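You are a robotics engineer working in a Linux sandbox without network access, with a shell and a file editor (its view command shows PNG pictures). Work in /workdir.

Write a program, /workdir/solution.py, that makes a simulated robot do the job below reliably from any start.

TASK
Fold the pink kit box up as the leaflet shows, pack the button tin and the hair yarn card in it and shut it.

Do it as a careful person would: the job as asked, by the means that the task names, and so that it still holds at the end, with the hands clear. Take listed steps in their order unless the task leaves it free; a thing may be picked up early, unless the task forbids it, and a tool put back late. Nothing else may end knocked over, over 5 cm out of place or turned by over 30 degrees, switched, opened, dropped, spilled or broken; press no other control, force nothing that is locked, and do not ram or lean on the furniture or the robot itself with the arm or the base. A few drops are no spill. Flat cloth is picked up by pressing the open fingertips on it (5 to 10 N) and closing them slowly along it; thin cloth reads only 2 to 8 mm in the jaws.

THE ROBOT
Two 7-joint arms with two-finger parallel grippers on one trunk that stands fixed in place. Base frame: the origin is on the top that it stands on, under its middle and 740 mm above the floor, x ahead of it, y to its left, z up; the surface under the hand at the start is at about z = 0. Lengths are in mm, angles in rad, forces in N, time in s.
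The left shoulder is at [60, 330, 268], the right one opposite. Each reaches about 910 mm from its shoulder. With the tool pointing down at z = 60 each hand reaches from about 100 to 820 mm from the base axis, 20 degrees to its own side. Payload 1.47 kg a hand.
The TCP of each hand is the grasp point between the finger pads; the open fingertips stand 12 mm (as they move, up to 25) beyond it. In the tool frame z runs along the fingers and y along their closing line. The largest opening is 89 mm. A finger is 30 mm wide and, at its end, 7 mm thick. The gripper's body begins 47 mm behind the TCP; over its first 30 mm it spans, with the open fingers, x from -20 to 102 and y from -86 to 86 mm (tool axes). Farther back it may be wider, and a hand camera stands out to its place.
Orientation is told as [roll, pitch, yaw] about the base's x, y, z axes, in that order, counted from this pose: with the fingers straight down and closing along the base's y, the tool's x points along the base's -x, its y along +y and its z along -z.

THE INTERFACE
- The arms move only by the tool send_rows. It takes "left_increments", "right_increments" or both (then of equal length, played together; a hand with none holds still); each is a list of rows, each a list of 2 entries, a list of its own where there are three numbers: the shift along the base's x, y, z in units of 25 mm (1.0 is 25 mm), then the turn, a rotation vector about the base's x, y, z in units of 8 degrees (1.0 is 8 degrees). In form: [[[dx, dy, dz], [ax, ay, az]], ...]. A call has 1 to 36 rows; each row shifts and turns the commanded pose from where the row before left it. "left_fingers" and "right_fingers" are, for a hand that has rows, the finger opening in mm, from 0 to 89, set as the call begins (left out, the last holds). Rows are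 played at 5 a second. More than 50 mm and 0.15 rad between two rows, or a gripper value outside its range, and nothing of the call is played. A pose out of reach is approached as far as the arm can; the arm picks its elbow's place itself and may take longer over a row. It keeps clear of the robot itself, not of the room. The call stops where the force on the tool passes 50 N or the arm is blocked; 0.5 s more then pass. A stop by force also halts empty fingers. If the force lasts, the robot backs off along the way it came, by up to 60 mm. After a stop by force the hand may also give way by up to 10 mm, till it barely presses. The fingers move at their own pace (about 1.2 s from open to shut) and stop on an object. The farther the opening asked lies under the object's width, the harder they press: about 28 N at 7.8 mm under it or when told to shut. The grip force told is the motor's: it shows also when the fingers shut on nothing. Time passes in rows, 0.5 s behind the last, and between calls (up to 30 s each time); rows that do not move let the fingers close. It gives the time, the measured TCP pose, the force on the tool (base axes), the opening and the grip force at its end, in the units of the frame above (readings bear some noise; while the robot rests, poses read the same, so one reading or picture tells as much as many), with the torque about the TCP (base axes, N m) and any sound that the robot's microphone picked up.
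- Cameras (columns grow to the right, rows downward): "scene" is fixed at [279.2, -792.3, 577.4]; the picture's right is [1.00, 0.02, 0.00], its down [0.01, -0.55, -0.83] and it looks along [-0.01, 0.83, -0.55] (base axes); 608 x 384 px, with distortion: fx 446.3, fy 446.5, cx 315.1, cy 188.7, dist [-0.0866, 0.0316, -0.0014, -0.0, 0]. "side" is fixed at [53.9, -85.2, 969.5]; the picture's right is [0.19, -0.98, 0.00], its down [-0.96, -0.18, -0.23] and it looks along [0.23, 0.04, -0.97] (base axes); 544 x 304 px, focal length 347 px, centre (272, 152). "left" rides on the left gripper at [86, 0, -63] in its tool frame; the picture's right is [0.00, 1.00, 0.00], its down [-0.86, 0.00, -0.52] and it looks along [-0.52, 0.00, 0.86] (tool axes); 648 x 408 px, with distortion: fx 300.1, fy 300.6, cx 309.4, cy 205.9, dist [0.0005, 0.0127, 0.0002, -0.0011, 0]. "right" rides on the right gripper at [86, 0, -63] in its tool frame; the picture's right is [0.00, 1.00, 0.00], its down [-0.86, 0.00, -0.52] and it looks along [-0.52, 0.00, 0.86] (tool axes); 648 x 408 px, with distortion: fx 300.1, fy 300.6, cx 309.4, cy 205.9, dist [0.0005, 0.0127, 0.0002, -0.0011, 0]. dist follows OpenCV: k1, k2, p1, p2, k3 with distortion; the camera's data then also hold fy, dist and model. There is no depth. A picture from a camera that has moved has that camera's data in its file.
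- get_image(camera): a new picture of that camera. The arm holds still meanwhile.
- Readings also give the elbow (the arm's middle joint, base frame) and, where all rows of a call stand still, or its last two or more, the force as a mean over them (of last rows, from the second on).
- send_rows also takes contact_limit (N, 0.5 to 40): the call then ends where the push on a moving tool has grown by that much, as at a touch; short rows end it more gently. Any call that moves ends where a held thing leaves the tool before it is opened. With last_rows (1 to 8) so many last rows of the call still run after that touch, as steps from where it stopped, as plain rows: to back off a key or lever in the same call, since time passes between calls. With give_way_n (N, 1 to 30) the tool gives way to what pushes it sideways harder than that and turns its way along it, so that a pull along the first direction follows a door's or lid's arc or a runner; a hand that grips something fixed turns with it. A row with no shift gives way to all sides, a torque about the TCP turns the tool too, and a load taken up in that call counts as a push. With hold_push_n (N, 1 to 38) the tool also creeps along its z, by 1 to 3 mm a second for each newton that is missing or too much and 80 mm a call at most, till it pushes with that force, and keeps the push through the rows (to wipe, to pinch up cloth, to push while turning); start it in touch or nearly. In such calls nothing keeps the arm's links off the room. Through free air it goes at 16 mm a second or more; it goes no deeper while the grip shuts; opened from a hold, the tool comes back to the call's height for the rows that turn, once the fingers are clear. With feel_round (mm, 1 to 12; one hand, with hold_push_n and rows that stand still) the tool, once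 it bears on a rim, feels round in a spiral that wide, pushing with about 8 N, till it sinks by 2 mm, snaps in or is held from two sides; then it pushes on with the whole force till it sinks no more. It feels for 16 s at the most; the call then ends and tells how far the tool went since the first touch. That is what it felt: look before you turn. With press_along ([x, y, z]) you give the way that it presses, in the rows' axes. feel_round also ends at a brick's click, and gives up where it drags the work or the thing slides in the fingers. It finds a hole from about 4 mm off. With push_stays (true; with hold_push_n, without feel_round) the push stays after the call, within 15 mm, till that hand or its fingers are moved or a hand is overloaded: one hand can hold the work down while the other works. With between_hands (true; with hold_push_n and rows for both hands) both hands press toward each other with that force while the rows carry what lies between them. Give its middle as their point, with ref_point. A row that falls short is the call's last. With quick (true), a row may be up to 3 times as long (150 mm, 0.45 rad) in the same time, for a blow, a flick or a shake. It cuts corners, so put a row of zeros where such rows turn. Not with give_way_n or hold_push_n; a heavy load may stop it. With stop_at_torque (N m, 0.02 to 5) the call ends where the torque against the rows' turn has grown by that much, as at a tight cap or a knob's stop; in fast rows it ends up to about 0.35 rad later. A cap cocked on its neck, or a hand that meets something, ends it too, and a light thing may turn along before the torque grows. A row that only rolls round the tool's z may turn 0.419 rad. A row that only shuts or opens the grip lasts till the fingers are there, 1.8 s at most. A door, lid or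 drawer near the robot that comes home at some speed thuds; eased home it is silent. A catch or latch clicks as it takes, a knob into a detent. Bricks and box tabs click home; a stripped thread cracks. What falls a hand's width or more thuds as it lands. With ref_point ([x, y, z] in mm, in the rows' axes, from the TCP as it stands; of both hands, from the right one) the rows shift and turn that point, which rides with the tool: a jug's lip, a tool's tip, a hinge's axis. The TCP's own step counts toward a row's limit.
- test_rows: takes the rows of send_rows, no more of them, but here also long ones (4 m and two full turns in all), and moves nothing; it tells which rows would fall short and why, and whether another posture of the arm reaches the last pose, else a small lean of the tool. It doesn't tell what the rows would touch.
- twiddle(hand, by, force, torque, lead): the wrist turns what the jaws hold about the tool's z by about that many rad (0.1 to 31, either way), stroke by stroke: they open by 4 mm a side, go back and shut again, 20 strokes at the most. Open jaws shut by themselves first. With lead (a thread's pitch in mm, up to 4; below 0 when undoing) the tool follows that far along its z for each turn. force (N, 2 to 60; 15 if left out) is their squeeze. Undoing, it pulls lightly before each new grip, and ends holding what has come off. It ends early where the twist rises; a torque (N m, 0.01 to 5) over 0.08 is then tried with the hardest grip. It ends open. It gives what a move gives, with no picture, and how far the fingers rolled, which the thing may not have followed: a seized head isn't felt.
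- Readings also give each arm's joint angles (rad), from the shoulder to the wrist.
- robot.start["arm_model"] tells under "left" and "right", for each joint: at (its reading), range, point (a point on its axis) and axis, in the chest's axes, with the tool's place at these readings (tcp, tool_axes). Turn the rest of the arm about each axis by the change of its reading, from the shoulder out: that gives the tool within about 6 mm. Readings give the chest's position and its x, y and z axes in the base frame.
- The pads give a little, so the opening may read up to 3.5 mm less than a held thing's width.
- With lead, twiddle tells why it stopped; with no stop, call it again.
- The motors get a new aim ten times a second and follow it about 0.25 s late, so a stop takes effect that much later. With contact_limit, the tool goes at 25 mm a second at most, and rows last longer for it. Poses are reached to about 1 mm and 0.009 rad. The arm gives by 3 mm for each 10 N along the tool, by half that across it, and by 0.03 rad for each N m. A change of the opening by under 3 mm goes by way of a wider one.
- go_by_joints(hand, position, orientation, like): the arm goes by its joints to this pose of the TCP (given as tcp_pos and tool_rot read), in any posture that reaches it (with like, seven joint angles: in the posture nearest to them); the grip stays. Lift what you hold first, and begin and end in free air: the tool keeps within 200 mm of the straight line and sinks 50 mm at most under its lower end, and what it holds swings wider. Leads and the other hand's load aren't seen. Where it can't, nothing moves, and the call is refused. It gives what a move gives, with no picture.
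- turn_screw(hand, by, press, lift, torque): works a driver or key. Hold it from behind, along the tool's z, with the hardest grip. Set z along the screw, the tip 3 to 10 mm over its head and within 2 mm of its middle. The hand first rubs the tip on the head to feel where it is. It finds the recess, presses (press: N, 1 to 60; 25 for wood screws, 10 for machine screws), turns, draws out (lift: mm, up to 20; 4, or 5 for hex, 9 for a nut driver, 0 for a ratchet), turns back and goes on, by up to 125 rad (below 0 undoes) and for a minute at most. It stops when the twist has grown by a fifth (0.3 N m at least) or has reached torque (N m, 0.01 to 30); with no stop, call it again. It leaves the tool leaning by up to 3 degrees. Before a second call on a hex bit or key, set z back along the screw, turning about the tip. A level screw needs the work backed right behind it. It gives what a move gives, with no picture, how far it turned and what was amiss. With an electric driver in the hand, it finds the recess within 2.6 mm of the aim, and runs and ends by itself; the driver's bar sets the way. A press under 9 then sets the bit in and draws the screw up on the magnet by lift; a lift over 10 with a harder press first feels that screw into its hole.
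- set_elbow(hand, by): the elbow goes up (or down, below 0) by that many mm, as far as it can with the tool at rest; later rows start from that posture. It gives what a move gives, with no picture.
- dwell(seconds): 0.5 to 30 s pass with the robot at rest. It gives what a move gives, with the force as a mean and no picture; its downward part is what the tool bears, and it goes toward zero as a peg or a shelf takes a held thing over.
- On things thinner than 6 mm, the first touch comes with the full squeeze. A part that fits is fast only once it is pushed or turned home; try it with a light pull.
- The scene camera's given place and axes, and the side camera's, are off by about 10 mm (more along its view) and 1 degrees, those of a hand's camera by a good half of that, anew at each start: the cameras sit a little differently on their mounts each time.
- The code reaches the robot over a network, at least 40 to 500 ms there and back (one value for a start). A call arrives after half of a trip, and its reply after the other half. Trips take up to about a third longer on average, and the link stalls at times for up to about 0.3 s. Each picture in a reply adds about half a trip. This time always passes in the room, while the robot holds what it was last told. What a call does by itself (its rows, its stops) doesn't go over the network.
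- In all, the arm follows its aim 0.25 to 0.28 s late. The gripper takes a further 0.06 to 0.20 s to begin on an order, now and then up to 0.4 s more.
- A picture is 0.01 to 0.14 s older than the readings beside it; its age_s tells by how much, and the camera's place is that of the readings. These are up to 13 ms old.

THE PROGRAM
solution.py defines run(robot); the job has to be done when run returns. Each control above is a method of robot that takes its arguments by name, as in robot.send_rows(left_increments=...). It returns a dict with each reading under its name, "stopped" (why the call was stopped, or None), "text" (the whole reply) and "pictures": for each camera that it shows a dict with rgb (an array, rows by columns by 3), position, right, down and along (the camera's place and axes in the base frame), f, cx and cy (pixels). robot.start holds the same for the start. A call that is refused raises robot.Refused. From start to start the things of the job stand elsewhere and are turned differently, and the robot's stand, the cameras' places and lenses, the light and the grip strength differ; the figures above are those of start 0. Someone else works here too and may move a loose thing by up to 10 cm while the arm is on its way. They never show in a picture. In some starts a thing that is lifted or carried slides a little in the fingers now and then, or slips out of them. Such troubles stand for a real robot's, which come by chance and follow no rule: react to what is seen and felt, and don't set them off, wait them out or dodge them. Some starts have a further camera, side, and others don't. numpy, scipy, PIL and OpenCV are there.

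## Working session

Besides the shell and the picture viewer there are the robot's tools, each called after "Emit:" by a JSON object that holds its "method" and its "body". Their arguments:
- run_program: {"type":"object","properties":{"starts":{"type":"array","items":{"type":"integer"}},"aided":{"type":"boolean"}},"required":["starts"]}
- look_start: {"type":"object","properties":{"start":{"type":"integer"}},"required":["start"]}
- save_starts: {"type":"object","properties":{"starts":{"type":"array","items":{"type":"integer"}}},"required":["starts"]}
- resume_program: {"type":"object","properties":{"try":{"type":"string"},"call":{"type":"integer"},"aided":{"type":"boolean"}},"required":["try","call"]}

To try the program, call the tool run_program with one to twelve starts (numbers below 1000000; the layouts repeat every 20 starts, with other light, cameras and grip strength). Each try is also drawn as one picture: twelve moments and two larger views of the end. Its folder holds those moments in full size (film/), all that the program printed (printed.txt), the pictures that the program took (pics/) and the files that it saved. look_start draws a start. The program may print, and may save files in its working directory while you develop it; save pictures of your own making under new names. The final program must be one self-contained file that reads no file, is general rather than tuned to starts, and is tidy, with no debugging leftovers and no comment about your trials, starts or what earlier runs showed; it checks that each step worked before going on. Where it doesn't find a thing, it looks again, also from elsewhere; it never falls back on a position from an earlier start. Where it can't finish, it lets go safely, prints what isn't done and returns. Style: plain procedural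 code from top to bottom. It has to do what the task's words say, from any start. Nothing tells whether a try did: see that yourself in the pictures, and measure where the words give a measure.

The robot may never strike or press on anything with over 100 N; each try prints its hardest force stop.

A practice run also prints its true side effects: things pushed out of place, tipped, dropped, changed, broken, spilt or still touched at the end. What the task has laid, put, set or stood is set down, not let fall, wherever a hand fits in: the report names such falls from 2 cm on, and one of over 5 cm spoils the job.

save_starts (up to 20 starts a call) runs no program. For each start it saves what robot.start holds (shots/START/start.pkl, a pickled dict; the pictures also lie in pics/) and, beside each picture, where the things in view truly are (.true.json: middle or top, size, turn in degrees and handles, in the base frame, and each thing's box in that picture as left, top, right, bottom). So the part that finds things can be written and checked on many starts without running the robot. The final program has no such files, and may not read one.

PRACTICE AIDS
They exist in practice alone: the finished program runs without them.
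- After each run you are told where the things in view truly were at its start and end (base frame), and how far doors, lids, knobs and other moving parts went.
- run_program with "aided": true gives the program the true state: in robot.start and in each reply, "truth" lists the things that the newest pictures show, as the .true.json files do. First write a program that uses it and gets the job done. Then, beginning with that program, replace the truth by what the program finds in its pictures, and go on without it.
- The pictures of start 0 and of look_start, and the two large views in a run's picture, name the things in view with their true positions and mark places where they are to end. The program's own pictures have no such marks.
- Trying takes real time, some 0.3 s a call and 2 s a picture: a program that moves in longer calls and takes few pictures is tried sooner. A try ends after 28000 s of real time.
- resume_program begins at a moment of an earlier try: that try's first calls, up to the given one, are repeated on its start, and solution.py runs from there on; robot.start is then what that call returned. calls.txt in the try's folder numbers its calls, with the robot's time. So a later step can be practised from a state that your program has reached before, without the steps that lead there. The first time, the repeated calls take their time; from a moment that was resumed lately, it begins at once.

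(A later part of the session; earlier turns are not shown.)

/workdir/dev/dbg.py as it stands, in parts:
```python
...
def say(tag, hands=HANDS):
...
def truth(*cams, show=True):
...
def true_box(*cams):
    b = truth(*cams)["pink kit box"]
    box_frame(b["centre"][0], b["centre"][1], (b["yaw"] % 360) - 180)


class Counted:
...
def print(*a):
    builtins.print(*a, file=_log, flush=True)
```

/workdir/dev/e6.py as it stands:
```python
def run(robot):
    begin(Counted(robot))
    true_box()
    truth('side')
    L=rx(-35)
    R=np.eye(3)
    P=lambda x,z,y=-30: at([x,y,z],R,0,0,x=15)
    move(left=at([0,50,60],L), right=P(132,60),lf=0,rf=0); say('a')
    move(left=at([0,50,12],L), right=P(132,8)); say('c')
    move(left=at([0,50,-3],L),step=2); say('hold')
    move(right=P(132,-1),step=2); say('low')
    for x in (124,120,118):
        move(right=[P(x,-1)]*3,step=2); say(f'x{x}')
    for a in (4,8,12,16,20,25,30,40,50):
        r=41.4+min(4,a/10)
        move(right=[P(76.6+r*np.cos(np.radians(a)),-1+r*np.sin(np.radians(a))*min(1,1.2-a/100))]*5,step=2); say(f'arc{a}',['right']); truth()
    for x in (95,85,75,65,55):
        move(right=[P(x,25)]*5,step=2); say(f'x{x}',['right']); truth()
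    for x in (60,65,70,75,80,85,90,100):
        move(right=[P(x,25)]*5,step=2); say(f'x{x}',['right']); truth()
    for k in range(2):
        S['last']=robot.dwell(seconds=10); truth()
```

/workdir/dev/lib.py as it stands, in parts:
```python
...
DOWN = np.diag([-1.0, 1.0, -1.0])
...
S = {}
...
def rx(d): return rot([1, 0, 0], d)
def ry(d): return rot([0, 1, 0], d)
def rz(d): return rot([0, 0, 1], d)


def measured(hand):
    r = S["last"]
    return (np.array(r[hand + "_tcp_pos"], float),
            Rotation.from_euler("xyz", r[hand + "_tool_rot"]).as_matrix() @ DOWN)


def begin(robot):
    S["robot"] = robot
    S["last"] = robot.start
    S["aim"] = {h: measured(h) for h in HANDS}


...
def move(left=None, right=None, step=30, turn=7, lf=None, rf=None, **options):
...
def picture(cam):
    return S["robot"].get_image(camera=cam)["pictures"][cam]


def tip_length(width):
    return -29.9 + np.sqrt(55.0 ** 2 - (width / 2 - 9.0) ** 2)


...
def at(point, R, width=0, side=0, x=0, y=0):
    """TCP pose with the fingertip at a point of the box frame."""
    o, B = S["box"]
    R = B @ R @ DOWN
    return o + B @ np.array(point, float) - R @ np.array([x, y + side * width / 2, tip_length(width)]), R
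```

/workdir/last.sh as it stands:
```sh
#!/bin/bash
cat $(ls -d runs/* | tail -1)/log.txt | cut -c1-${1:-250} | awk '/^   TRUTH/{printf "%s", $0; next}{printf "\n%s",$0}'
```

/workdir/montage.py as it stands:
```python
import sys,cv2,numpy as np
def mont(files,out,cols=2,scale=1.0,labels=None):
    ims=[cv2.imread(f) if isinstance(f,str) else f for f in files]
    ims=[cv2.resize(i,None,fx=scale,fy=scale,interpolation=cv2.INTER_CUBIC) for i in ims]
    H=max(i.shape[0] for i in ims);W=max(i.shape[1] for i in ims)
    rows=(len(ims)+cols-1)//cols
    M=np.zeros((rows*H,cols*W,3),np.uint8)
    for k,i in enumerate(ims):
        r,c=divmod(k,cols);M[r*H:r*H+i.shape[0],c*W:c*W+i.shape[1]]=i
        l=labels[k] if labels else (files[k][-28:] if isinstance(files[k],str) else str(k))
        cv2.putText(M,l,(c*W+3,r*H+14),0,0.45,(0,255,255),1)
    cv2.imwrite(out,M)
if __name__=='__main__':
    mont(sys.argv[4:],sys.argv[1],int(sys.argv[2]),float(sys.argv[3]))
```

Emit:
{"method": "run_program", "body": {"starts": [8], "aided": true}}

```text
start 8: the program crashed; ended at 3 s after 2 calls; force stops 0; side effects: none; picture: runs/007_start8/film.png
truly, at the start (base frame, mm): pink kit box middle [289.0, 3.0, 2.0], turned -177.0 degrees; button tin middle [488.0, 99.0, 10.0], turned 29.0 degrees; pink kit box inside top [289.0, 1.0, 3.0], turned -177.0 degrees; hair yarn card middle [484.0, -70.0, 10.0], turned -103.0 degrees; pink kit box left back ear middle [394.0, -90.0, 2.0], turned to 0.0 degrees (shut 90.0, open 0.0); pink kit box left lid wing middle [390.0, -189.0, 2.0], turned to 0.0 degrees (shut 90.0, open 0.0); thumb nut middle [440.0, 255.0, 8.0], turned -99.0 degrees; pink kit box left front ear middle [382.0, 111.0, 2.0], turned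 to -0.0 degrees (shut 90.0, open 0.0); thick mast rod middle [445.0, 345.0, 54.0], turned -99.0 degrees; white mast rod middle [499.0, 337.0, 53.0], turned -99.0 degrees; kit box leaflet middle [678.0, -152.0, 133.0], turned -99.0 degrees; pink kit box lid middle [300.0, -192.0, 2.0], turned to 0.0 degrees (shut 90.0, open 0.0); pink kit box back wall middle [295.0, -97.0, 2.0], turned to -0.0 degrees (shut 90.0, open 0.0); spool pin middle [390.0, 354.0, 40.0], turned -99.0 degrees; pink kit box left side middle [389.0, 9.0, 2.0], turned to -0.0 degrees (shut 90.0, open 0.0); thread guide ring middle [315.0, 260.0, 6.0], turned -99.0 degrees
truly, at the end (base frame, mm): pink kit box middle [289.0, 3.0, 2.0], turned -177.0 degrees; button tin middle [488.0, 99.0, 10.0], turned 29.0 degrees; pink kit box inside top [289.0, 1.0, 3.0], turned -177.0 degrees; hair yarn card middle [484.0, -70.0, 10.0], turned -103.0 degrees; pink kit box front wall middle [282.0, 103.0, 2.0], turned to -0.0 degrees (shut 90.0, open 0.0); pink kit box wall top middle [281.0, 130.0, 2.0], turned to -0.0 degrees (shut 90.0, open 0.0); pink kit box left side middle [389.0, 9.0, 2.0], turned to -0.0 degrees (shut 90.0, open 0.0); pink kit box left back ear middle [394.0, -90.0, 2.0], turned to 0.0 degrees (shut 90.0, open 0.0); pink kit box inner wall middle [279.0, 156.0, 2.0], turned to 0.0 degrees (shut 90.0, open 0.0); pink kit box left front ear middle [382.0, 111.0, 2.0], turned to -0.0 degrees (shut 90.0, open 0.0); pink kit box right front ear middle [182.0, 99.0, 2.0], turned to -0.0 degrees (shut 90.0, open 0.0); pink kit box right side middle [189.0, -3.0, 2.0], turned to -0.0 degrees (shut 90.0, open 0.0); pink kit box back wall middle [295.0, -97.0, 2.0], turned to -0.0 degrees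 (shut 90.0, open 0.0); pink kit box left lid wing middle [390.0, -189.0, 2.0], turned to 0.0 degrees (shut 90.0, open 0.0); pink kit box right back ear middle [195.0, -103.0, 2.0], turned to 0.0 degrees (shut 90.0, open 0.0); thread guide ring middle [315.0, 260.0, 6.0], turned -99.0 degrees
truly, parts that move: pink kit box left back ear turns from 90 (shut) to 0 (open) degrees: 0 at the start, 0 to 0 on the way, 0 at the end; pink kit box left lid wing turns from 90 (shut) to 0 (open) degrees: 0 at the start, 0 to 0 on the way, 0 at the end; pink kit box left front ear turns from 90 (shut) to 0 (open) degrees: -0 at the start, -0 to -0 on the way, -0 at the end; pink kit box lid turns from 90 (shut) to 0 (open) degrees: 0 at the start, 0 to 0 on the way, 0 at the end; pink kit box back wall turns from 90 (shut) to 0 (open) degrees: -0 at the start, -0 to -0 on the way, -0 at the end; pink kit box left side turns from 90 (shut) to 0 (open) degrees: -0 at the start, -0 to -0 on the way, -0 at the end; pink kit box front wall turns from 90 (shut) to 0 (open) degrees: -0 at the start, -0 to -0 on the way, -0 at the end; pink kit box wall top turns from 90 (shut) to 0 (open) degrees: -0 at the start, -0 to -0 on the way, -0 at the end
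Traceback (most recent call last):
  File "solution.py", line 170, in run
    move(left=at([0,50,60],L), right=P(132,60),lf=0,rf=0); say('a')
                                                           ~~~^^^^^
  File "solution.py", line 118, in say
    S["seen"] |= {e for e in extra if "so far" in e}
    ~^^^^^^^^
KeyError: 'seen'
```

```bash
cd /workdir; ./last.sh
```

```text
   TRUTH [289.0, 3.0, 2.0] -177.0 0    TRUTH 
```

```bash
cd /workdir; sed -i 's/S\["seen"\] |= /S["seen"] = S.get("seen", set()) | /' dev/dbg.py; cat dev/lib.py dev/dbg.py dev/e6.py > solution.py
```

```text
(no output)
```

Emit:
{"method": "run_program", "body": {"starts": [8], "aided": true}}

```text
start 8: the program ran to its end; ended at 78 s after 32 calls; force stops 0; side effects: kit box is still touched; picture: runs/008_start8/film.png
truly, at the start (base frame, mm): pink kit box middle [289.0, 3.0, 2.0], turned -177.0 degrees; button tin middle [488.0, 99.0, 10.0], turned 29.0 degrees; pink kit box inside top [289.0, 1.0, 3.0], turned -177.0 degrees; hair yarn card middle [484.0, -70.0, 10.0], turned -103.0 degrees; pink kit box left back ear middle [394.0, -90.0, 2.0], turned to 0.0 degrees (shut 90.0, open 0.0); pink kit box left lid wing middle [390.0, -189.0, 2.0], turned to 0.0 degrees (shut 90.0, open 0.0); thumb nut middle [440.0, 255.0, 8.0], turned -99.0 degrees; pink kit box left front ear middle [382.0, 111.0, 2.0], turned to -0.0 degrees (shut 90.0, open 0.0); thick mast rod middle [445.0, 345.0, 54.0], turned -99.0 degrees; white mast rod middle [499.0, 337.0, 53.0], turned -99.0 degrees; kit box leaflet middle [678.0, -152.0, 133.0], turned -99.0 degrees; pink kit box lid middle [300.0, -192.0, 2.0], turned to 0.0 degrees (shut 90.0, open 0.0); pink kit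 box back wall middle [295.0, -97.0, 2.0], turned to -0.0 degrees (shut 90.0, open 0.0); spool pin middle [390.0, 354.0, 40.0], turned -99.0 degrees; pink kit box left side middle [389.0, 9.0, 2.0], turned to -0.0 degrees (shut 90.0, open 0.0); thread guide ring middle [315.0, 260.0, 6.0], turned -99.0 degrees
truly, at the end (base frame, mm): pink kit box middle [288.0, 2.0, 2.0], turned -177.0 degrees; button tin middle [488.0, 99.0, 10.0], turned 29.0 degrees; pink kit box inside top [288.0, 0.0, 3.0], turned -177.0 degrees; hair yarn card middle [484.0, -70.0, 10.0], turned -103.0 degrees; pink kit box front wall middle [283.0, 102.0, 2.0], turned to 0.1 degrees (shut 90.0, open 0.0); pink kit box left side middle [388.0, 7.0, 2.0], turned to 0.0 degrees (shut 90.0, open 0.0); pink kit box wall top middle [282.0, 129.0, 2.0], turned to -0.0 degrees (shut 90.0, open 0.0); pink kit box left back ear middle [393.0, -93.0, 2.0], turned to 0.0 degrees (shut 90.0, open 0.0); pink kit box inner wall middle [281.0, 155.0, 2.0], turned to -0.0 degrees (shut 90.0, open 0.0); pink kit box left front ear middle [383.0, 109.0, 2.0], turned to 0.0 degrees (shut 90.0, open 0.0); pink kit box right front ear middle [183.0, 99.0, 2.0], turned to 0.0 degrees (shut 90.0, open 0.0); pink kit box right side middle [188.0, -3.0, 2.0], turned to 0.0 degrees (shut 90.0, open 0.0); pink kit box back wall middle [293.0, -98.0, 2.0], turned to 0.0 degrees (shut 90.0, open 0.0); pink kit box left lid wing middle [388.0, -192.0, 2.0], turned to 0.0 degrees (shut 90.0, open 0.0); pink kit box right back ear middle [193.0, -102.0, 2.0], turned to 0.0 degrees (shut 90.0, open 0.0); thread guide ring middle [315.0, 260.0, 6.0], turned -99.0 degrees
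truly, parts that move: pink kit box left back ear turns from 90 (shut) to 0 (open) degrees: 0 at the start, 0 to 0 on the way, 0 at the end; pink kit box left lid wing turns from 90 (shut) to 0 (open) degrees: 0 at the start, 0 to 0 on the way, 0 at the end; pink kit box left front ear turns from 90 (shut) to 0 (open) degrees: -0 at the start, -0 to -0 on the way, 0 at the end; pink kit box lid turns from 90 (shut) to 0 (open) degrees: 0 at the start, 0 to 0 on the way, -0 at the end; pink kit box back wall turns from 90 (shut) to 0 (open) degrees: -0 at the start, -0 to -0 on the way, 0 at the end; pink kit box left side turns from 90 (shut) to 0 (open) degrees: -0 at the start, -0 to 11.5 on the way, 0 at the end; pink kit box front wall turns from 90 (shut) to 0 (open) degrees: -0 at the start, -0 to 0.1 on the way, 0.1 at the end; pink kit box wall top turns from 90 (shut) to 0 (open) degrees: -0 at the start, -0 to -0 on the way, -0 at the end
```

```bash
cd /workdir; ./last.sh
```

```text
   TRUTH [289.0, 3.0, 2.0] -177.0 0    TRUTH 
[2] a | l 0.6 49.9 57.8 e 0.6 -0.0 -2.3 F -0.9 0.2 0.2 | r 146.7 -29.5 60.0 e -0.2 0.6 0.0 F -0.3 0.1 -0.1  
[3] c | l -0.6 48.8 11.0 e -0.5 -1.2 -1.1 F 0.1 0.3 0.6 | r 146.7 -28.7 8.0 e -0.2 1.3 0.0 F -0.4 -0.2 0.2  
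[4] hold | l 0.2 49.5 3.9 e 0.2 -0.4 6.8 F -3.9 5.5 26.7 | r 146.6 -29.0 8.1 e -0.3 1.1 0.1 F 0.0 0.1 -0.5  
[5] low | l 0.3 49.4 3.9 e 0.3 -0.5 6.8 F -3.1 5.6 26.6 | r 147.0 -28.9 0.3 e -0.0 1.1 1.3 F -0.0 -0.8 2.9  
[6] x124 | l 0.3 49.4 3.9 e 0.3 -0.5 6.8 F -3.6 5.5 26.3 | r 139.8 -29.8 -0.2 e 0.8 0.2 0.8 F 1.1 -0.5 2.6  
[7] x120 | l 0.3 49.3 3.9 e 0.3 -0.6 6.8 F -3.2 4.9 26.4 | r 138.3 -30.1 0.0 e 3.1 -0.2 1.0 F 4.9 0.6 -0.1  
[8] x118 | l 0.3 49.2 3.9 e 0.3 -0.7 6.8 F -3.4 5.1 26.2 | r 138.0 -30.5 0.2 e 4.7 -0.5 1.2 F 8.1 -0.8 0.7  
[9] arc4 | r 137.6 -30.9 2.4 e 4.1 -0.8 0.5 F 7.1 -1.6 -0.9     TRUTH [288.0, 2.0, 2.0] -177.0 0 ls=2.7
[10] arc8 | r 137.3 -31.3 4.7 e 3.7 -1.2 -0.1 F 7.5 -1.5 -1.3     TRUTH ls=5.7
[11] arc12 | r 136.7 -31.1 7.3 e 3.2 -1.1 -0.5 F 7.8 -1.0 -1.8     TRUTH ls=8.7
[12] arc16 | r 135.7 -31.4 11.1 e 2.5 -1.4 0.3 F 7.2 -0.3 -1.6     TRUTH ls=11.5
[13] arc20 | r 132.4 -29.6 14.5 e 0.1 0.4 0.7 F -0.0 0.1 -0.3     TRUTH 
[14] arc25 | r 130.9 -29.8 17.1 e -0.5 0.2 0.5 F -0.1 0.2 0.1     TRUTH 
[15] arc30 | r 129.6 -29.4 19.3 e -0.4 0.7 0.4 F -0.1 -0.1 0.1     TRUTH 
[16] arc40 | r 126.3 -29.8 21.8 e -0.1 0.2 -0.5 F 0.3 -0.2 -0.1     TRUTH 
[17] arc50 | r 120.6 -29.1 23.0 e -0.1 0.9 -0.3 F -0.0 -0.1 0.1     TRUTH 
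[18] x95 | r 110.4 -29.6 25.3 e 0.4 0.5 0.3 F 0.2 0.1 0.1     TRUTH 
[19] x85 | r 99.8 -30.0 24.7 e -0.1 0.0 -0.3 F -0.2 -0.2 -0.0     TRUTH 
[20] x75 | r 89.6 -29.5 25.5 e -0.3 0.5 0.5 F -0.2 -0.3 0.0     TRUTH 
[21] x65 | r 80.3 -29.3 25.8 e 0.4 0.8 0.8 F -0.1 0.1 -0.0     TRUTH 
[22] x55 | r 70.5 -28.9 25.7 e 0.6 1.1 0.7 F 0.2 0.1 -0.1     TRUTH 
[23] x60 | r 75.2 -28.7 25.4 e 0.2 1.3 0.4 F 0.0 0.2 0.1     TRUTH 
[24] x65 | r 78.9 -28.6 25.5 e -1.1 1.4 0.5 F -0.0 -0.1 -0.0     TRUTH 
[25] x70 | r 84.8 -28.9 25.0 e -0.2 1.1 0.0 F -0.2 0.0 -0.2     TRUTH 
[26] x75 | r 89.7 -29.6 25.1 e -0.2 0.5 0.1 F -0.2 0.3 0.0     TRUTH 
[27] x80 | r 94.8 -29.2 25.2 e -0.2 0.9 0.2 F -0.1 0.1 -0.1     TRUTH 
[28] x85 | r 100.3 -28.8 24.3 e 0.3 1.2 -0.7 F -0.2 -0.2 0.1     TRUTH 
[29] x90 | r 105.2 -29.3 25.6 e 0.2 0.8 0.6 F -0.1 -0.1 0.0     TRUTH 
[30] x100 | r 115.3 -29.2 25.1 e 0.3 0.8 0.1 F 0.1 -0.1 -0.0     TRUTH    TRUTH    TRUTH 
```

```bash
cd /workdir; cat > dev/e6.py <<'E'
def run(robot):
    begin(Counted(robot))
    true_box()
    truth('side')
    L=ry(-15)@rx(-35)
    R=np.eye(3)
    P=lambda x,z,y=-20: at([x,y,z],R,0,0,x=15)
    move(left=at([-20,0,60],L), right=P(132,60),lf=0,rf=0); say('a')
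    move(left=at([-20,0,15],L), right=P(132,8)); say('c')
    move(left=at([-20,0,-2],L),step=2); say('hold')
    move(right=P(132,-1),step=2); say('low')
    for x in (124,114):
        move(right=[P(x,-1)]*3,step=2); say(f'x{x}')
    prev=0
    for a in (10,20,30,40,50):
        path=[]
        for b in np.arange(prev+2.5,a+1,2.5):
            r=47-9.5*min(1,(70-b)/50)
            path.append(P(76.6+47*np.cos(np.radians(b))-47+r,-1+47*np.sin(np.radians(b))*min(1,1.25-b/100)))
        prev=a
        move(right=path+path[-1:]*2,step=3); say(f'arc{a}'); truth()
    for x in (95,85,75,65,55):
        move(right=[P(x,25)]*5,step=2); say(f'x{x}',['right']); truth()
    for x in (60,65,70,75,80,85,90,100,110,120):
        move(right=[P(x,25)]*5,step=2); say(f'x{x}',['right']); truth()
    for k in range(2):
        S['last']=robot.dwell(seconds=10); truth()
E
cat dev/lib.py dev/dbg.py dev/e6.py > solution.py
```

```text
(no output)
```

Emit:
{"method": "run_program", "body": {"starts": [8], "aided": true}}

```text
start 8: the program ran to its end; ended at 76 s after 29 calls; force stops 1, the hardest at 50 N; side effects: kit box is still touched; picture: runs/009_start8/film.png
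truly, at the start (base frame, mm): pink kit box middle [289.0, 3.0, 2.0], turned -177.0 degrees; button tin middle [488.0, 99.0, 10.0], turned 29.0 degrees; pink kit box inside top [289.0, 1.0, 3.0], turned -177.0 degrees; hair yarn card middle [484.0, -70.0, 10.0], turned -103.0 degrees; pink kit box left back ear middle [394.0, -90.0, 2.0], turned to 0.0 degrees (shut 90.0, open 0.0); pink kit box left lid wing middle [390.0, -189.0, 2.0], turned to 0.0 degrees (shut 90.0, open 0.0); thumb nut middle [440.0, 255.0, 8.0], turned -99.0 degrees; pink kit box left front ear middle [382.0, 111.0, 2.0], turned to -0.0 degrees (shut 90.0, open 0.0); thick mast rod middle [445.0, 345.0, 54.0], turned -99.0 degrees; white mast rod middle [499.0, 337.0, 53.0], turned -99.0 degrees; kit box leaflet middle [678.0, -152.0, 133.0], turned -99.0 degrees; pink kit box lid middle [300.0, -192.0, 2.0], turned to 0.0 degrees (shut 90.0, open 0.0); pink kit box back wall middle [295.0, -97.0, 2.0], turned to -0.0 degrees (shut 90.0, open 0.0); spool pin middle [390.0, 354.0, 40.0], turned -99.0 degrees; pink kit box left side middle [389.0, 9.0, 2.0], turned to -0.0 degrees (shut 90.0, open 0.0); thread guide ring middle [315.0, 260.0, 6.0], turned -99.0 degrees
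truly, at the end (base frame, mm): pink kit box middle [287.0, 2.0, 2.0], turned -177.0 degrees; button tin middle [488.0, 99.0, 10.0], turned 29.0 degrees; pink kit box inside top [287.0, 0.0, 3.0], turned -177.0 degrees; hair yarn card middle [484.0, -70.0, 10.0], turned -103.0 degrees; pink kit box left side middle [382.0, 7.0, 16.0], turned to 38.7 degrees (shut 90.0, open 0.0); pink kit box right side middle [187.0, -4.0, 2.0], turned to 0.1 degrees (shut 90.0, open 0.0); pink kit box front wall middle [281.0, 102.0, 2.0], turned to 0.0 degrees (shut 90.0, open 0.0); pink kit box left back ear middle [387.0, -92.0, 16.0], turned to 0.0 degrees (shut 90.0, open 0.0); pink kit box wall top middle [280.0, 129.0, 2.0], turned to -0.0 degrees (shut 90.0, open 0.0); pink kit box right front ear middle [181.0, 98.0, 2.0], turned to 0.0 degrees (shut 90.0, open 0.0); pink kit box back wall middle [293.0, -98.0, 2.0], turned to 0.0 degrees (shut 90.0, open 0.0); pink kit box left front ear middle [376.0, 109.0, 16.0], turned to -0.0 degrees (shut 90.0, open 0.0); pink kit box right back ear middle [193.0, -104.0, 2.0], turned to 0.1 degrees (shut 90.0, open 0.0); pink kit box inner wall middle [278.0, 155.0, 2.0], turned to -0.0 degrees (shut 90.0, open 0.0); pink kit box left lid wing middle [388.0, -191.0, 2.0], turned to -0.0 degrees (shut 90.0, open 0.0); pink kit box lid middle [298.0, -193.0, 2.0], turned to -0.0 degrees (shut 90.0, open 0.0)
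truly, parts that move: pink kit box left back ear turns from 90 (shut) to 0 (open) degrees: 0 at the start, 0 to 0 on the way, 0 at the end; pink kit box left lid wing turns from 90 (shut) to 0 (open) degrees: 0 at the start, 0 to 0 on the way, -0 at the end; pink kit box left front ear turns from 90 (shut) to 0 (open) degrees: -0 at the start, -0 to -0 on the way, -0 at the end; pink kit box lid turns from 90 (shut) to 0 (open) degrees: 0 at the start, -0.1 to 0 on the way, -0 at the end; pink kit box back wall turns from 90 (shut) to 0 (open) degrees: -0 at the start, -0 to 0.2 on the way, 0 at the end; pink kit box left side turns from 90 (shut) to 0 (open) degrees: -0 at the start, -0 to 84.8 on the way, 38.7 at the end; pink kit box right side turns from 90 (shut) to 0 (open) degrees: -0 at the start, -0 to 0.1 on the way, 0.1 at the end; pink kit box front wall turns from 90 (shut) to 0 (open) degrees: -0 at the start, -0 to -0 on the way, 0 at the end
```

```bash
cd /workdir; ./last.sh
```

```text
   TRUTH [289.0, 3.0, 2.0] -177.0 0    TRUTH 
[2] a | l -20.0 0.8 58.6 e 0.0 0.8 -1.4 F -1.4 -0.3 0.4 | r 146.5 -18.8 59.9 e -0.6 1.2 -0.1 F -0.3 0.0 -0.2  
[3] c | l -20.7 -0.1 14.4 e -0.7 0.0 -0.7 F 0.1 0.3 0.6 | r 146.9 -18.9 7.5 e -0.2 1.2 -0.5 F -0.0 -0.5 0.3  
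[4] hold | l -19.9 -0.1 7.1 e 0.2 0.1 9.0 F -3.8 7.3 28.6 | r 146.8 -18.7 7.9 e -0.3 1.4 -0.1 F 0.0 0.1 -0.5  
[5] low | l -19.8 -0.2 7.2 e 0.3 0.1 9.0 F -2.8 7.4 28.5 | r 147.6 -19.5 0.0 e 0.6 0.5 1.0 F -1.0 -0.8 3.5  
[6] x124 | l -19.8 -0.3 7.2 e 0.3 -0.0 9.0 F -3.0 7.0 28.3 | r 139.4 -19.7 0.0 e 0.3 0.4 1.0 F 1.2 0.3 2.5  
[7] x114 | l -20.5 -0.7 7.2 e -0.4 -0.4 9.0 F -3.8 5.9 28.1 | r 137.3 -21.4 1.4 e 7.8 -1.4 2.4 F 13.9 -0.9 0.3  
[8] arc10 | l -20.7 -0.8 7.2 e -0.6 -0.5 9.0 F -4.7 6.1 27.9 | r 136.3 -21.7 8.9 e 7.4 -1.7 1.8 F 13.8 -0.9 -0.9     TRUTH [288.0, 2.0, 2.0] -177.0 0 ls=10.7
[9] arc20 | l -20.9 -0.9 7.1 e -0.7 -0.6 8.9 F -4.4 5.8 28.1 | r 133.8 -21.9 16.8 e 7.0 -1.8 1.8 F 13.1 -2.7 0.2     TRUTH ls=20.7
[10] arc30 | l -21.0 -1.0 7.1 e -0.8 -0.7 8.9 F -4.8 5.6 28.1 | r 131.0 -21.3 23.2 e 5.9 -1.3 1.9 F 10.4 -1.7 0.4     TRUTH ls=28.0
[11] arc40 | l -21.0 -1.0 7.1 e -0.8 -0.7 8.9 F -4.9 5.6 27.9 | r 129.2 -20.8 26.7 e 6.9 -0.8 2.1 F 10.7 -2.4 1.8     TRUTH [287.0, 2.0, 2.0] -177.0 0 ls=31.8
[12] arc50 | l -20.9 -1.0 7.1 e -0.8 -0.7 8.9 F -4.7 5.2 28.0 | r 126.5 -20.7 30.2 e 8.1 -0.7 4.2 F 12.2 -1.7 3.7     TRUTH [287.0, 2.0, 1.0] -177.0 0 ls=37.0
[13] x95 | r 123.4 -20.8 33.5 e 12.8 -0.9 8.5 F 16.9 -4.7 10.2     TRUTH ls=42.5
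[14] x85 | r 116.5 -20.7 39.6 e 15.8 -0.9 14.6 F 19.0 -7.6 19.8     TRUTH ls=53.5
[15] x75 | r 107.1 -20.6 44.3 e 16.5 -0.8 19.3 F 17.1 -10.9 31.0     TRUTH ls=66.5
[16] x65 | r 92.8 -20.5 47.3 e 12.6 -0.6 22.3 F 6.5 -15.4 41.7     TRUTH ls=84.8
[17] x55 | r 78.6 -20.3 45.3 e 0.0 0.0 0.0 F 0.2 0.7 0.7 stopped in row 6 (right hand): the force on the tool passed its limit  ['stops so far: 1, the hardest at 50 N']   TRUTH [287.0, 2.0, 2.0] -177.0 0 ls=52.7
[18] x60 | r 75.6 -20.3 26.6 e 0.6 -0.4 1.6 F -0.0 0.2 -0.1     TRUTH ls=51.6
[19] x65 | r 80.3 -19.7 26.3 e 0.4 0.3 1.3 F -0.2 0.1 0.2     TRUTH ls=47.2
[20] x70 | r 86.2 -20.2 26.6 e 1.3 -0.2 1.6 F -0.3 -0.0 0.1     TRUTH ls=40.9
[21] x75 | r 91.0 -20.9 26.4 e 1.0 -1.0 1.4 F -0.6 -0.1 0.3     TRUTH ls=36.3
[22] x80 | r 96.4 -20.0 27.1 e 1.4 -0.1 2.1 F -0.6 0.1 0.5     TRUTH ls=32.8
[23] x85 | r 101.8 -19.8 27.0 e 1.8 0.1 2.0 F -0.0 0.2 0.2     TRUTH ls=31.1
[24] x90 | r 106.5 -19.2 27.5 e 1.5 0.8 2.5 F 0.2 0.0 0.6     TRUTH ls=31.7
[25] x100 | r 116.9 -19.3 26.2 e 1.9 0.7 1.2 F -0.2 -0.4 0.4     TRUTH ls=30.0
[26] x110 | r 126.3 -20.1 26.2 e 1.3 -0.1 1.2 F 0.3 0.5 0.8     TRUTH ls=30.2
[27] x120 | r 136.8 -20.2 26.9 e 1.8 -0.3 1.9 F -0.1 0.1 0.0     TRUTH ls=38.7   TRUTH ls=38.7   TRUTH ls=38.7
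```

```bash
cd /workdir; cat > dev/e7.py <<'E'
def run(robot):
    begin(Counted(robot))
    true_box()
    move(right=([300,-250,330],rz(20)@ry(-20)@DOWN),left=([470,100,200],DOWN),lf=0); say('a')
    move(left=([470,-20,90],DOWN)); say('a')
    move(right=([310,-130,300],rz(25)@ry(-20)@DOWN)); say('a')
    picture('right')
    move(left=([470,-20,90],rz(115)@DOWN)); say('a')
    picture('right')
    move(lf=89);move(lf=89)
    move(left=([470,-20,90],rz(205)@DOWN)); say('a')
    picture('right')
    move(right=([330,-200,250],DOWN),left=([400,150,200],rz(90)@DOWN),lf=0,rf=0)
    truth('side')
    L=ry(-10)@rx(-35)
    R=np.eye(3)
    P=lambda x,z,y=-30: at([x,y,z],R,0,0,x=15)
    move(left=at([-45,30,60],L), right=P(132,60),lf=0,rf=0); say('a')
    move(left=at([-45,30,15],L), right=P(132,8)); say('c')
    move(left=at([-45,30,-3],L),step=2); say('hold')
    move(right=P(132,-1),step=2); say('low')
    move(right=[P(124,-1),P(115,-1),P(115,-1)],step=2); say('x')
    def arc(b):
        c,s=np.cos(np.radians(b)),np.sin(np.radians(b))
        return P(76.6+47*c-8.5*c*(1 if b<90 else 0.3),-1+47*s-2.5*s)
    path=[arc(b) for b in np.arange(3,61,3)]
    move(right=path+path[-1:]*2,step=4); say('arc'); truth()
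    move(right=P(110,55),step=4); truth()
    for xe,ze in ((75,14),(70,14),(60,14),(45,14),(30,14),(30,7)):
        move(right=P(130,55)); move(right=P(130,14)); truth()
        move(right=P(100,20),step=4); say('p',['right']); truth()
        move(right=[P(90,20),P(xe,ze),P(xe,ze),P(xe,ze)],step=4); say('p',['right']); truth()
        move(right=[P(80,14),P(110,14),P(130,20)],step=6); truth()
    move(right=P(30,80));move(right=P(30,80))
    for k in range(2):
        S['last']=robot.dwell(seconds=10); truth()
E
sed -i 's/move(right=P(30,80));move(right=P(30,80))/move(right=P(130,80))/' dev/e7.py
cat dev/lib.py dev/dbg.py dev/e7.py > solution.py
```

```text
(no output)
```

Emit:
{"method": "run_program", "body": {"starts": [8], "aided": true}}

```text
start 8: the program ran to its end; ended at 127 s after 52 calls; force stops 0; side effects: kit box is still touched; picture: runs/010_start8/film.png
truly, at the start (base frame, mm): pink kit box middle [289.0, 3.0, 2.0], turned -177.0 degrees; button tin middle [488.0, 99.0, 10.0], turned 29.0 degrees; pink kit box inside top [289.0, 1.0, 3.0], turned -177.0 degrees; hair yarn card middle [484.0, -70.0, 10.0], turned -103.0 degrees; pink kit box left back ear middle [394.0, -90.0, 2.0], turned to 0.0 degrees (shut 90.0, open 0.0); pink kit box left lid wing middle [390.0, -189.0, 2.0], turned to 0.0 degrees (shut 90.0, open 0.0); thumb nut middle [440.0, 255.0, 8.0], turned -99.0 degrees; pink kit box left front ear middle [382.0, 111.0, 2.0], turned to -0.0 degrees (shut 90.0, open 0.0); thick mast rod middle [445.0, 345.0, 54.0], turned -99.0 degrees; white mast rod middle [499.0, 337.0, 53.0], turned -99.0 degrees; kit box leaflet middle [678.0, -152.0, 133.0], turned -99.0 degrees; pink kit box lid middle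 [300.0, -192.0, 2.0], turned to 0.0 degrees (shut 90.0, open 0.0); pink kit box back wall middle [295.0, -97.0, 2.0], turned to -0.0 degrees (shut 90.0, open 0.0); spool pin middle [390.0, 354.0, 40.0], turned -99.0 degrees; pink kit box left side middle [389.0, 9.0, 2.0], turned to -0.0 degrees (shut 90.0, open 0.0); thread guide ring middle [315.0, 260.0, 6.0], turned -99.0 degrees
truly, at the end (base frame, mm): pink kit box middle [288.0, 1.0, 2.0], turned -178.0 degrees; button tin middle [488.0, 99.0, 10.0], turned 29.0 degrees; pink kit box inside top [288.0, -1.0, 3.0], turned -178.0 degrees; hair yarn card middle [484.0, -70.0, 10.0], turned -103.0 degrees; pink kit box right side middle [188.0, -3.0, 2.0], turned to 0.2 degrees (shut 90.0, open 0.0); pink kit box front wall middle [284.0, 101.0, 2.0], turned to 0.1 degrees (shut 90.0, open 0.0); pink kit box right front ear middle [184.0, 99.0, 2.0], turned to 0.0 degrees (shut 90.0, open 0.0); pink kit box wall top middle [283.0, 128.0, 2.0], turned to -0.0 degrees (shut 90.0, open 0.0); pink kit box left side middle [388.0, 4.0, 2.0], turned to -0.0 degrees (shut 90.0, open 0.0); pink kit box inner wall middle [282.0, 154.0, 2.0], turned to -0.0 degrees (shut 90.0, open 0.0); pink kit box left back ear middle [392.0, -95.0, 2.0], turned to 0.0 degrees (shut 90.0, open 0.0); pink kit box back wall middle [292.0, -100.0, 2.0], turned to 0.1 degrees (shut 90.0, open 0.0); pink kit box right back ear middle [192.0, -103.0, 2.0], turned to 0.0 degrees (shut 90.0, open 0.0); pink kit box left front ear middle [384.0, 107.0, 2.0], turned to -0.0 degrees (shut 90.0, open 0.0); pink kit box left lid wing middle [386.0, -194.0, 2.0], turned to -0.0 degrees (shut 90.0, open 0.0); thread guide ring middle [315.0, 260.0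, 6.0], turned -99.0 degrees
truly, parts that move: pink kit box left back ear turns from 90 (shut) to 0 (open) degrees: 0 at the start, 0 to 0 on the way, 0 at the end; pink kit box left lid wing turns from 90 (shut) to 0 (open) degrees: 0 at the start, 0 to 0 on the way, -0 at the end; pink kit box left front ear turns from 90 (shut) to 0 (open) degrees: -0 at the start, -0 to -0 on the way, -0 at the end; pink kit box lid turns from 90 (shut) to 0 (open) degrees: 0 at the start, -0.1 to 0 on the way, -0.1 at the end; pink kit box back wall turns from 90 (shut) to 0 (open) degrees: -0 at the start, -0 to 0.1 on the way, 0.1 at the end; pink kit box left side turns from 90 (shut) to 0 (open) degrees: -0 at the start, -0 to 1.8 on the way, -0 at the end; pink kit box front wall turns from 90 (shut) to 0 (open) degrees: -0 at the start, -0 to 0.1 on the way, 0.1 at the end; pink kit box wall top turns from 90 (shut) to 0 (open) degrees: -0 at the start, -0 to -0 on the way, -0 at the end
```

```bash
cd /workdir; ./last.sh; R=$(ls -d runs/* | tail -1); python3 montage.py v/a.png 3 1 $(ls $R/pics/*_right.png | tail -3)
```

```text
   TRUTH [289.0, 3.0, 2.0] -177.0 0 
[1] a | l 186.7 87.9 175.0 e 0.9 0.6 -0.6 F 0.2 0.1 -0.8 | r 0.8 -253.2 318.5 e -1.0 -1.3 -0.1 F -0.4 -0.3 0.0 w88.9 g0.1  
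[2] a | l 179.6 -33.4 64.1 e 0.0 -1.0 -1.5 F 0.7 -0.1 -0.3 | r 0.7 -253.4 319.0 e -1.0 -1.5 0.4 F -0.0 -0.1 0.0 w88.9 g0.0  
[3] a | l 179.1 -32.9 64.1 e -0.4 -0.5 -1.5 F 1.2 -0.3 0.8 | r 18.6 -132.4 288.5 e 0.8 -0.0 -0.1 F -0.3 0.0 0.3 w88.9 g0.1  
[5] a | l 180.1 -31.8 66.1 e 0.6 0.7 0.5 F 0.0 -1.2 0.5 | r 18.5 -132.7 288.8 e 0.7 -0.3 0.2 F 0.2 -0.3 0.1 w88.9 g0.2  
[9] a | l 178.7 -33.2 77.7 e -0.8 -0.8 -0.1 F 1.5 -0.4 -0.3 w88.7 g0.0 | r 18.5 -132.6 288.8 e 0.7 -0.2 0.2 F -0.6 -0.2 0.0 w88.9 g0.1     TRUTH 
[13] a | l -43.4 30.7 60.8 e 1.6 0.8 0.7 F -0.0 -0.3 -0.1 | r 147.6 -30.0 59.4 e 0.6 -0.1 -0.6 F 0.2 -0.1 0.7  
[14] c | l -43.7 29.0 17.0 e 1.4 -0.9 1.9 F 0.5 -0.2 0.0 | r 147.9 -29.6 9.1 e 0.9 0.3 1.1 F -0.5 0.1 -0.4  
[15] hold | l -44.2 29.9 6.0 e 0.9 0.3 8.7 F -2.0 3.6 20.9 | r 147.9 -29.5 9.4 e 0.9 0.4 1.4 F -0.9 0.4 0.6  
[16] low | l -44.2 29.8 6.0 e 0.9 0.2 8.7 F -1.9 3.6 20.7 | r 148.1 -29.7 0.4 e 1.1 0.2 1.4 F -0.1 -0.6 -0.8  
[17] x | l -44.7 29.6 6.0 e 0.5 -0.0 8.7 F -2.6 3.1 20.8 | r 137.1 -31.7 2.1 e 6.8 -1.6 3.1 F 10.1 -2.5 -0.1  
[18] arc | l -45.2 29.6 5.8 e -0.0 -0.1 8.5 F -3.3 3.2 21.8 | r 111.6 -30.4 38.7 e 0.7 -0.3 1.2 F 0.2 -0.1 -0.5     TRUTH [287.0, 1.0, 2.0] -178.0 0    TRUTH    TRUTH 
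[22] p | r 116.4 -30.1 22.3 e 1.4 -0.0 2.3 F 0.3 -0.2 -0.1     TRUTH 
[23] p | r 91.4 -30.4 15.8 e 1.4 -0.3 1.8 F 0.1 -0.2 -0.0     TRUTH    TRUTH    TRUTH 
[27] p | r 116.3 -30.2 22.7 e 1.3 -0.1 2.7 F -0.4 -0.2 0.3     TRUTH 
[28] p | r 86.9 -31.2 16.5 e 1.9 -1.1 2.5 F -0.2 -0.3 -0.0     TRUTH    TRUTH    TRUTH 
[32] p | r 117.1 -30.4 23.2 e 2.1 -0.4 3.2 F 0.1 -0.0 0.5     TRUTH [288.0, 1.0, 2.0] -178.0 0 
[33] p | r 77.2 -30.4 15.4 e 2.2 -0.3 1.4 F -0.1 -0.2 0.0     TRUTH    TRUTH    TRUTH 
[37] p | r 118.9 -30.0 22.0 e 3.9 0.0 2.0 F -0.4 0.7 -1.0     TRUTH 
[38] p | r 63.9 -31.3 16.3 e 3.9 -1.2 2.3 F -0.2 -0.0 0.1     TRUTH    TRUTH    TRUTH 
[42] p | r 118.9 -30.8 22.9 e 3.9 -0.8 2.9 F 1.1 -0.1 -0.4     TRUTH 
[43] p | r 48.9 -31.1 16.6 e 3.9 -1.0 2.6 F 0.0 -0.4 0.1     TRUTH    TRUTH    TRUTH 
[47] p | r 119.9 -30.6 23.0 e 4.9 -0.5 3.0 F 0.6 0.6 0.5     TRUTH 
[48] p | r 51.2 -31.5 9.9 e 6.2 -1.4 2.9 F 0.0 -0.3 0.1     TRUTH    TRUTH    TRUTH    TRUTH 
```

View /workdir/v/a.png

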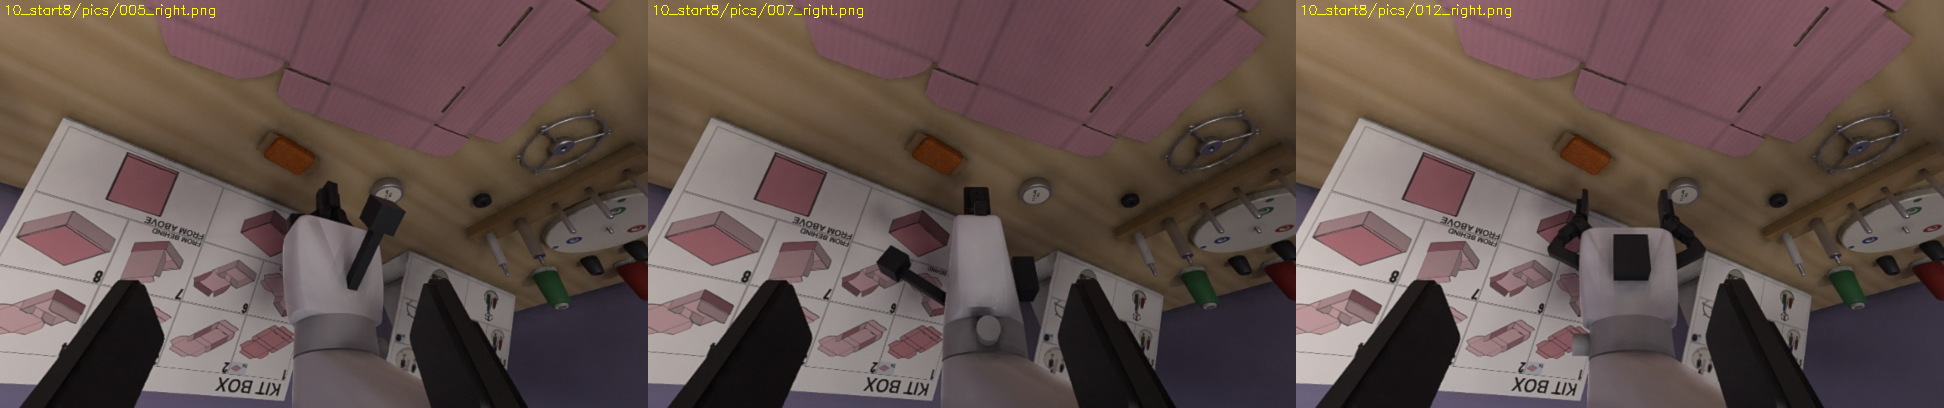

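```bash
cd /workdir; cat >> dev/lib.py <<'E'


def force(hand):
    r = S["last"]
    return S["box"][1].T @ np.array(r.get(hand + "_mean force", r[hand + "_wrist_force"]))


def point(hand, x=0, y=0, side=0):
    """Measured place of a point of the fingertip, in the box frame."""
    o, B = S["box"]
    p, R = measured(hand)
    w = S["last"][hand + "_grip_width"]
    return B.T @ (p + R @ np.array([x, y + side * w / 2, tip_length(w)]) - o)


def nudge(hand, shift, step=3, rest=3, **options):
    p, R = S["aim"][hand]
    return move(**{hand: [(p + S["box"][1] @ np.array(shift, float), R)] * (1 + rest)}, step=step, **options)


def go(left=None, right=None, **options):
    """Free-air move that starts from the measured pose."""
    for h, p in (("left", left), ("right", right)):
        if p is not None:
            S["aim"][h] = measured(h)
    return move(left, right, **options)


def press(hand, newtons, direction=(0, 0, -1), give=0.25, most=15):
    d = np.array(direction, float)
    for _ in range(most):
        lack = newtons + force(hand) @ d
        if lack < 0.15 * newtons:
            return True
        nudge(hand, d * min(2.5, max(0.6, lack * give)))
    return False


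def lift_edge(hand, hinge, out, corner, to, push=14.0):
    hinge, out, up = np.array(hinge, float), np.array(out, float), np.array([0, 0, 1.0])
    press(hand, 5)
    for _ in range(14):
        f, z = force(hand), point(hand, **corner)[2]
        if f @ out > push - 1.5:
            break
        nudge(hand, -out * min(2.5, max(0.7, (push - f @ out) * 0.45)) - up * np.clip((3.5 - f[2]) * 0.2 + max(z - 0.1, 0), -0.5, 1.5))
        say("edge", [hand])
    for _ in range(40):
        d = point(hand, **corner) - hinge
        a = np.arctan2(d[2], d @ out)
        if np.degrees(a) > to:
            return True
        radial = out * np.cos(a) + up * np.sin(a)
        tangent = up * np.cos(a) - out * np.sin(a)
        fr = force(hand) @ radial
        if fr < 3:
            return False
        b = a + 0.07
        nudge(hand, 6 * (up * np.cos(b) - out * np.sin(b)) - radial * np.clip((push - fr) * 0.3, -2, 2), rest=2)
        say(f"arc {np.degrees(a):.0f}", [hand]); truth()
E
cat > dev/e7.py <<'E'
def run(robot):
    begin(Counted(robot))
    true_box()
    truth('side')
    L=ry(-10)@rx(-35)
    R=np.eye(3)
    P=lambda x,z,y=-30: at([x,y,z],R,0,0,x=15)
    go(left=at([-45,30,60],L), right=P(132,60),lf=0,rf=0); say('a')
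    go(left=at([-45,30,10],L), right=P(129,3)); say('c')
    press('left',30); say('hold')
    print(lift_edge('right',(76.6,0,1.5),(1,0,0),dict(x=15),60))
    nudge('right',(15,0,20)); truth()
    for xe,ze in ((75,14),(68,14),(60,14),(45,14),(30,14),(30,7)):
        go(right=P(130,55)); go(right=P(130,20)); truth()
        go(right=P(100,20),step=4); say('p',['right']); truth()
        move(right=[P(90,20),P(xe,ze),P(xe,ze),P(xe,ze)],step=4); say('p',['right']); truth()
        move(right=[P(80,14),P(110,14),P(130,20)],step=6); truth()
    go(right=P(130,80))
    for k in range(2):
        S['last']=robot.dwell(seconds=10); truth()
E
cat dev/lib.py dev/dbg.py dev/e7.py > solution.py
```

```text
(no output)
```

Emit:
{"method": "run_program", "body": {"starts": [8], "aided": true}}

```text
start 8: the program ran to its end; ended at 134 s after 63 calls; force stops 0; side effects: kit box is still touched; picture: runs/011_start8/film.png
truly, at the start (base frame, mm): pink kit box middle [289.0, 3.0, 2.0], turned -177.0 degrees; button tin middle [488.0, 99.0, 10.0], turned 29.0 degrees; pink kit box inside top [289.0, 1.0, 3.0], turned -177.0 degrees; hair yarn card middle [484.0, -70.0, 10.0], turned -103.0 degrees; pink kit box left back ear middle [394.0, -90.0, 2.0], turned to 0.0 degrees (shut 90.0, open 0.0); pink kit box left lid wing middle [390.0, -189.0, 2.0], turned to 0.0 degrees (shut 90.0, open 0.0); thumb nut middle [440.0, 255.0, 8.0], turned -99.0 degrees; pink kit box left front ear middle [382.0, 111.0, 2.0], turned to -0.0 degrees (shut 90.0, open 0.0); thick mast rod middle [445.0, 345.0, 54.0], turned -99.0 degrees; white mast rod middle [499.0, 337.0, 53.0], turned -99.0 degrees; kit box leaflet middle [678.0, -152.0, 133.0], turned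 -99.0 degrees; pink kit box lid middle [300.0, -192.0, 2.0], turned to 0.0 degrees (shut 90.0, open 0.0); pink kit box back wall middle [295.0, -97.0, 2.0], turned to -0.0 degrees (shut 90.0, open 0.0); spool pin middle [390.0, 354.0, 40.0], turned -99.0 degrees; pink kit box left side middle [389.0, 9.0, 2.0], turned to -0.0 degrees (shut 90.0, open 0.0); thread guide ring middle [315.0, 260.0, 6.0], turned -99.0 degrees
truly, at the end (base frame, mm): pink kit box middle [285.0, -2.0, 2.0], turned -180.0 degrees; button tin middle [488.0, 99.0, 10.0], turned 29.0 degrees; pink kit box inside top [285.0, -4.0, 3.0], turned -180.0 degrees; hair yarn card middle [484.0, -70.0, 10.0], turned -103.0 degrees; pink kit box right side middle [185.0, -3.0, 2.0], turned to 0.1 degrees (shut 90.0, open 0.0); pink kit box front wall middle [284.0, 98.0, 2.0], turned to 0.1 degrees (shut 90.0, open 0.0); pink kit box right front ear middle [184.0, 100.0, 2.0], turned to 0.1 degrees (shut 90.0, open 0.0); pink kit box wall top middle [284.0, 125.0, 2.0], turned to -0.0 degrees (shut 90.0, open 0.0); pink kit box left side middle [363.0, -2.0, 25.0], turned to 86.0 degrees (shut 90.0, open 0.0); pink kit box inner wall middle [284.0, 152.0, 2.0], turned to -0.0 degrees (shut 90.0, open 0.0); pink kit box left back ear middle [374.0, -99.0, 24.0], turned to -24.1 degrees (shut 90.0, open 0.0); pink kit box left front ear middle [374.0, 98.0, 24.0], turned to -24.1 degrees (shut 90.0, open 0.0); pink kit box back wall middle [285.0, -102.0, 2.0], turned to 0.1 degrees (shut 90.0, open 0.0); pink kit box right back ear middle [185.0, -102.0, 2.0], turned to 0.1 degrees (shut 90.0, open 0.0); pink kit box left lid wing middle [376.0, -200.0, 2.0], turned to -0.0 degrees (shut 90.0,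 open 0.0); thread guide ring middle [315.0, 260.0, 6.0], turned -99.0 degrees
truly, parts that move: pink kit box left back ear turns from 90 (shut) to 0 (open) degrees: 0 at the start, -42.5 to 0 on the way, -24.1 at the end; pink kit box left lid wing turns from 90 (shut) to 0 (open) degrees: 0 at the start, 0 to 0 on the way, -0 at the end; pink kit box left front ear turns from 90 (shut) to 0 (open) degrees: -0 at the start, -42.6 to -0 on the way, -24.1 at the end; pink kit box lid turns from 90 (shut) to 0 (open) degrees: 0 at the start, -0.1 to 0 on the way, -0.1 at the end; pink kit box back wall turns from 90 (shut) to 0 (open) degrees: -0 at the start, -0 to 0.1 on the way, 0.1 at the end; pink kit box left side turns from 90 (shut) to 0 (open) degrees: -0 at the start, -0 to 151 on the way, 86 at the end; pink kit box right side turns from 90 (shut) to 0 (open) degrees: -0 at the start, -0 to 0.1 on the way, 0.1 at the end; pink kit box front wall turns from 90 (shut) to 0 (open) degrees: -0 at the start, -0 to 0.1 on the way, 0.1 at the end
```

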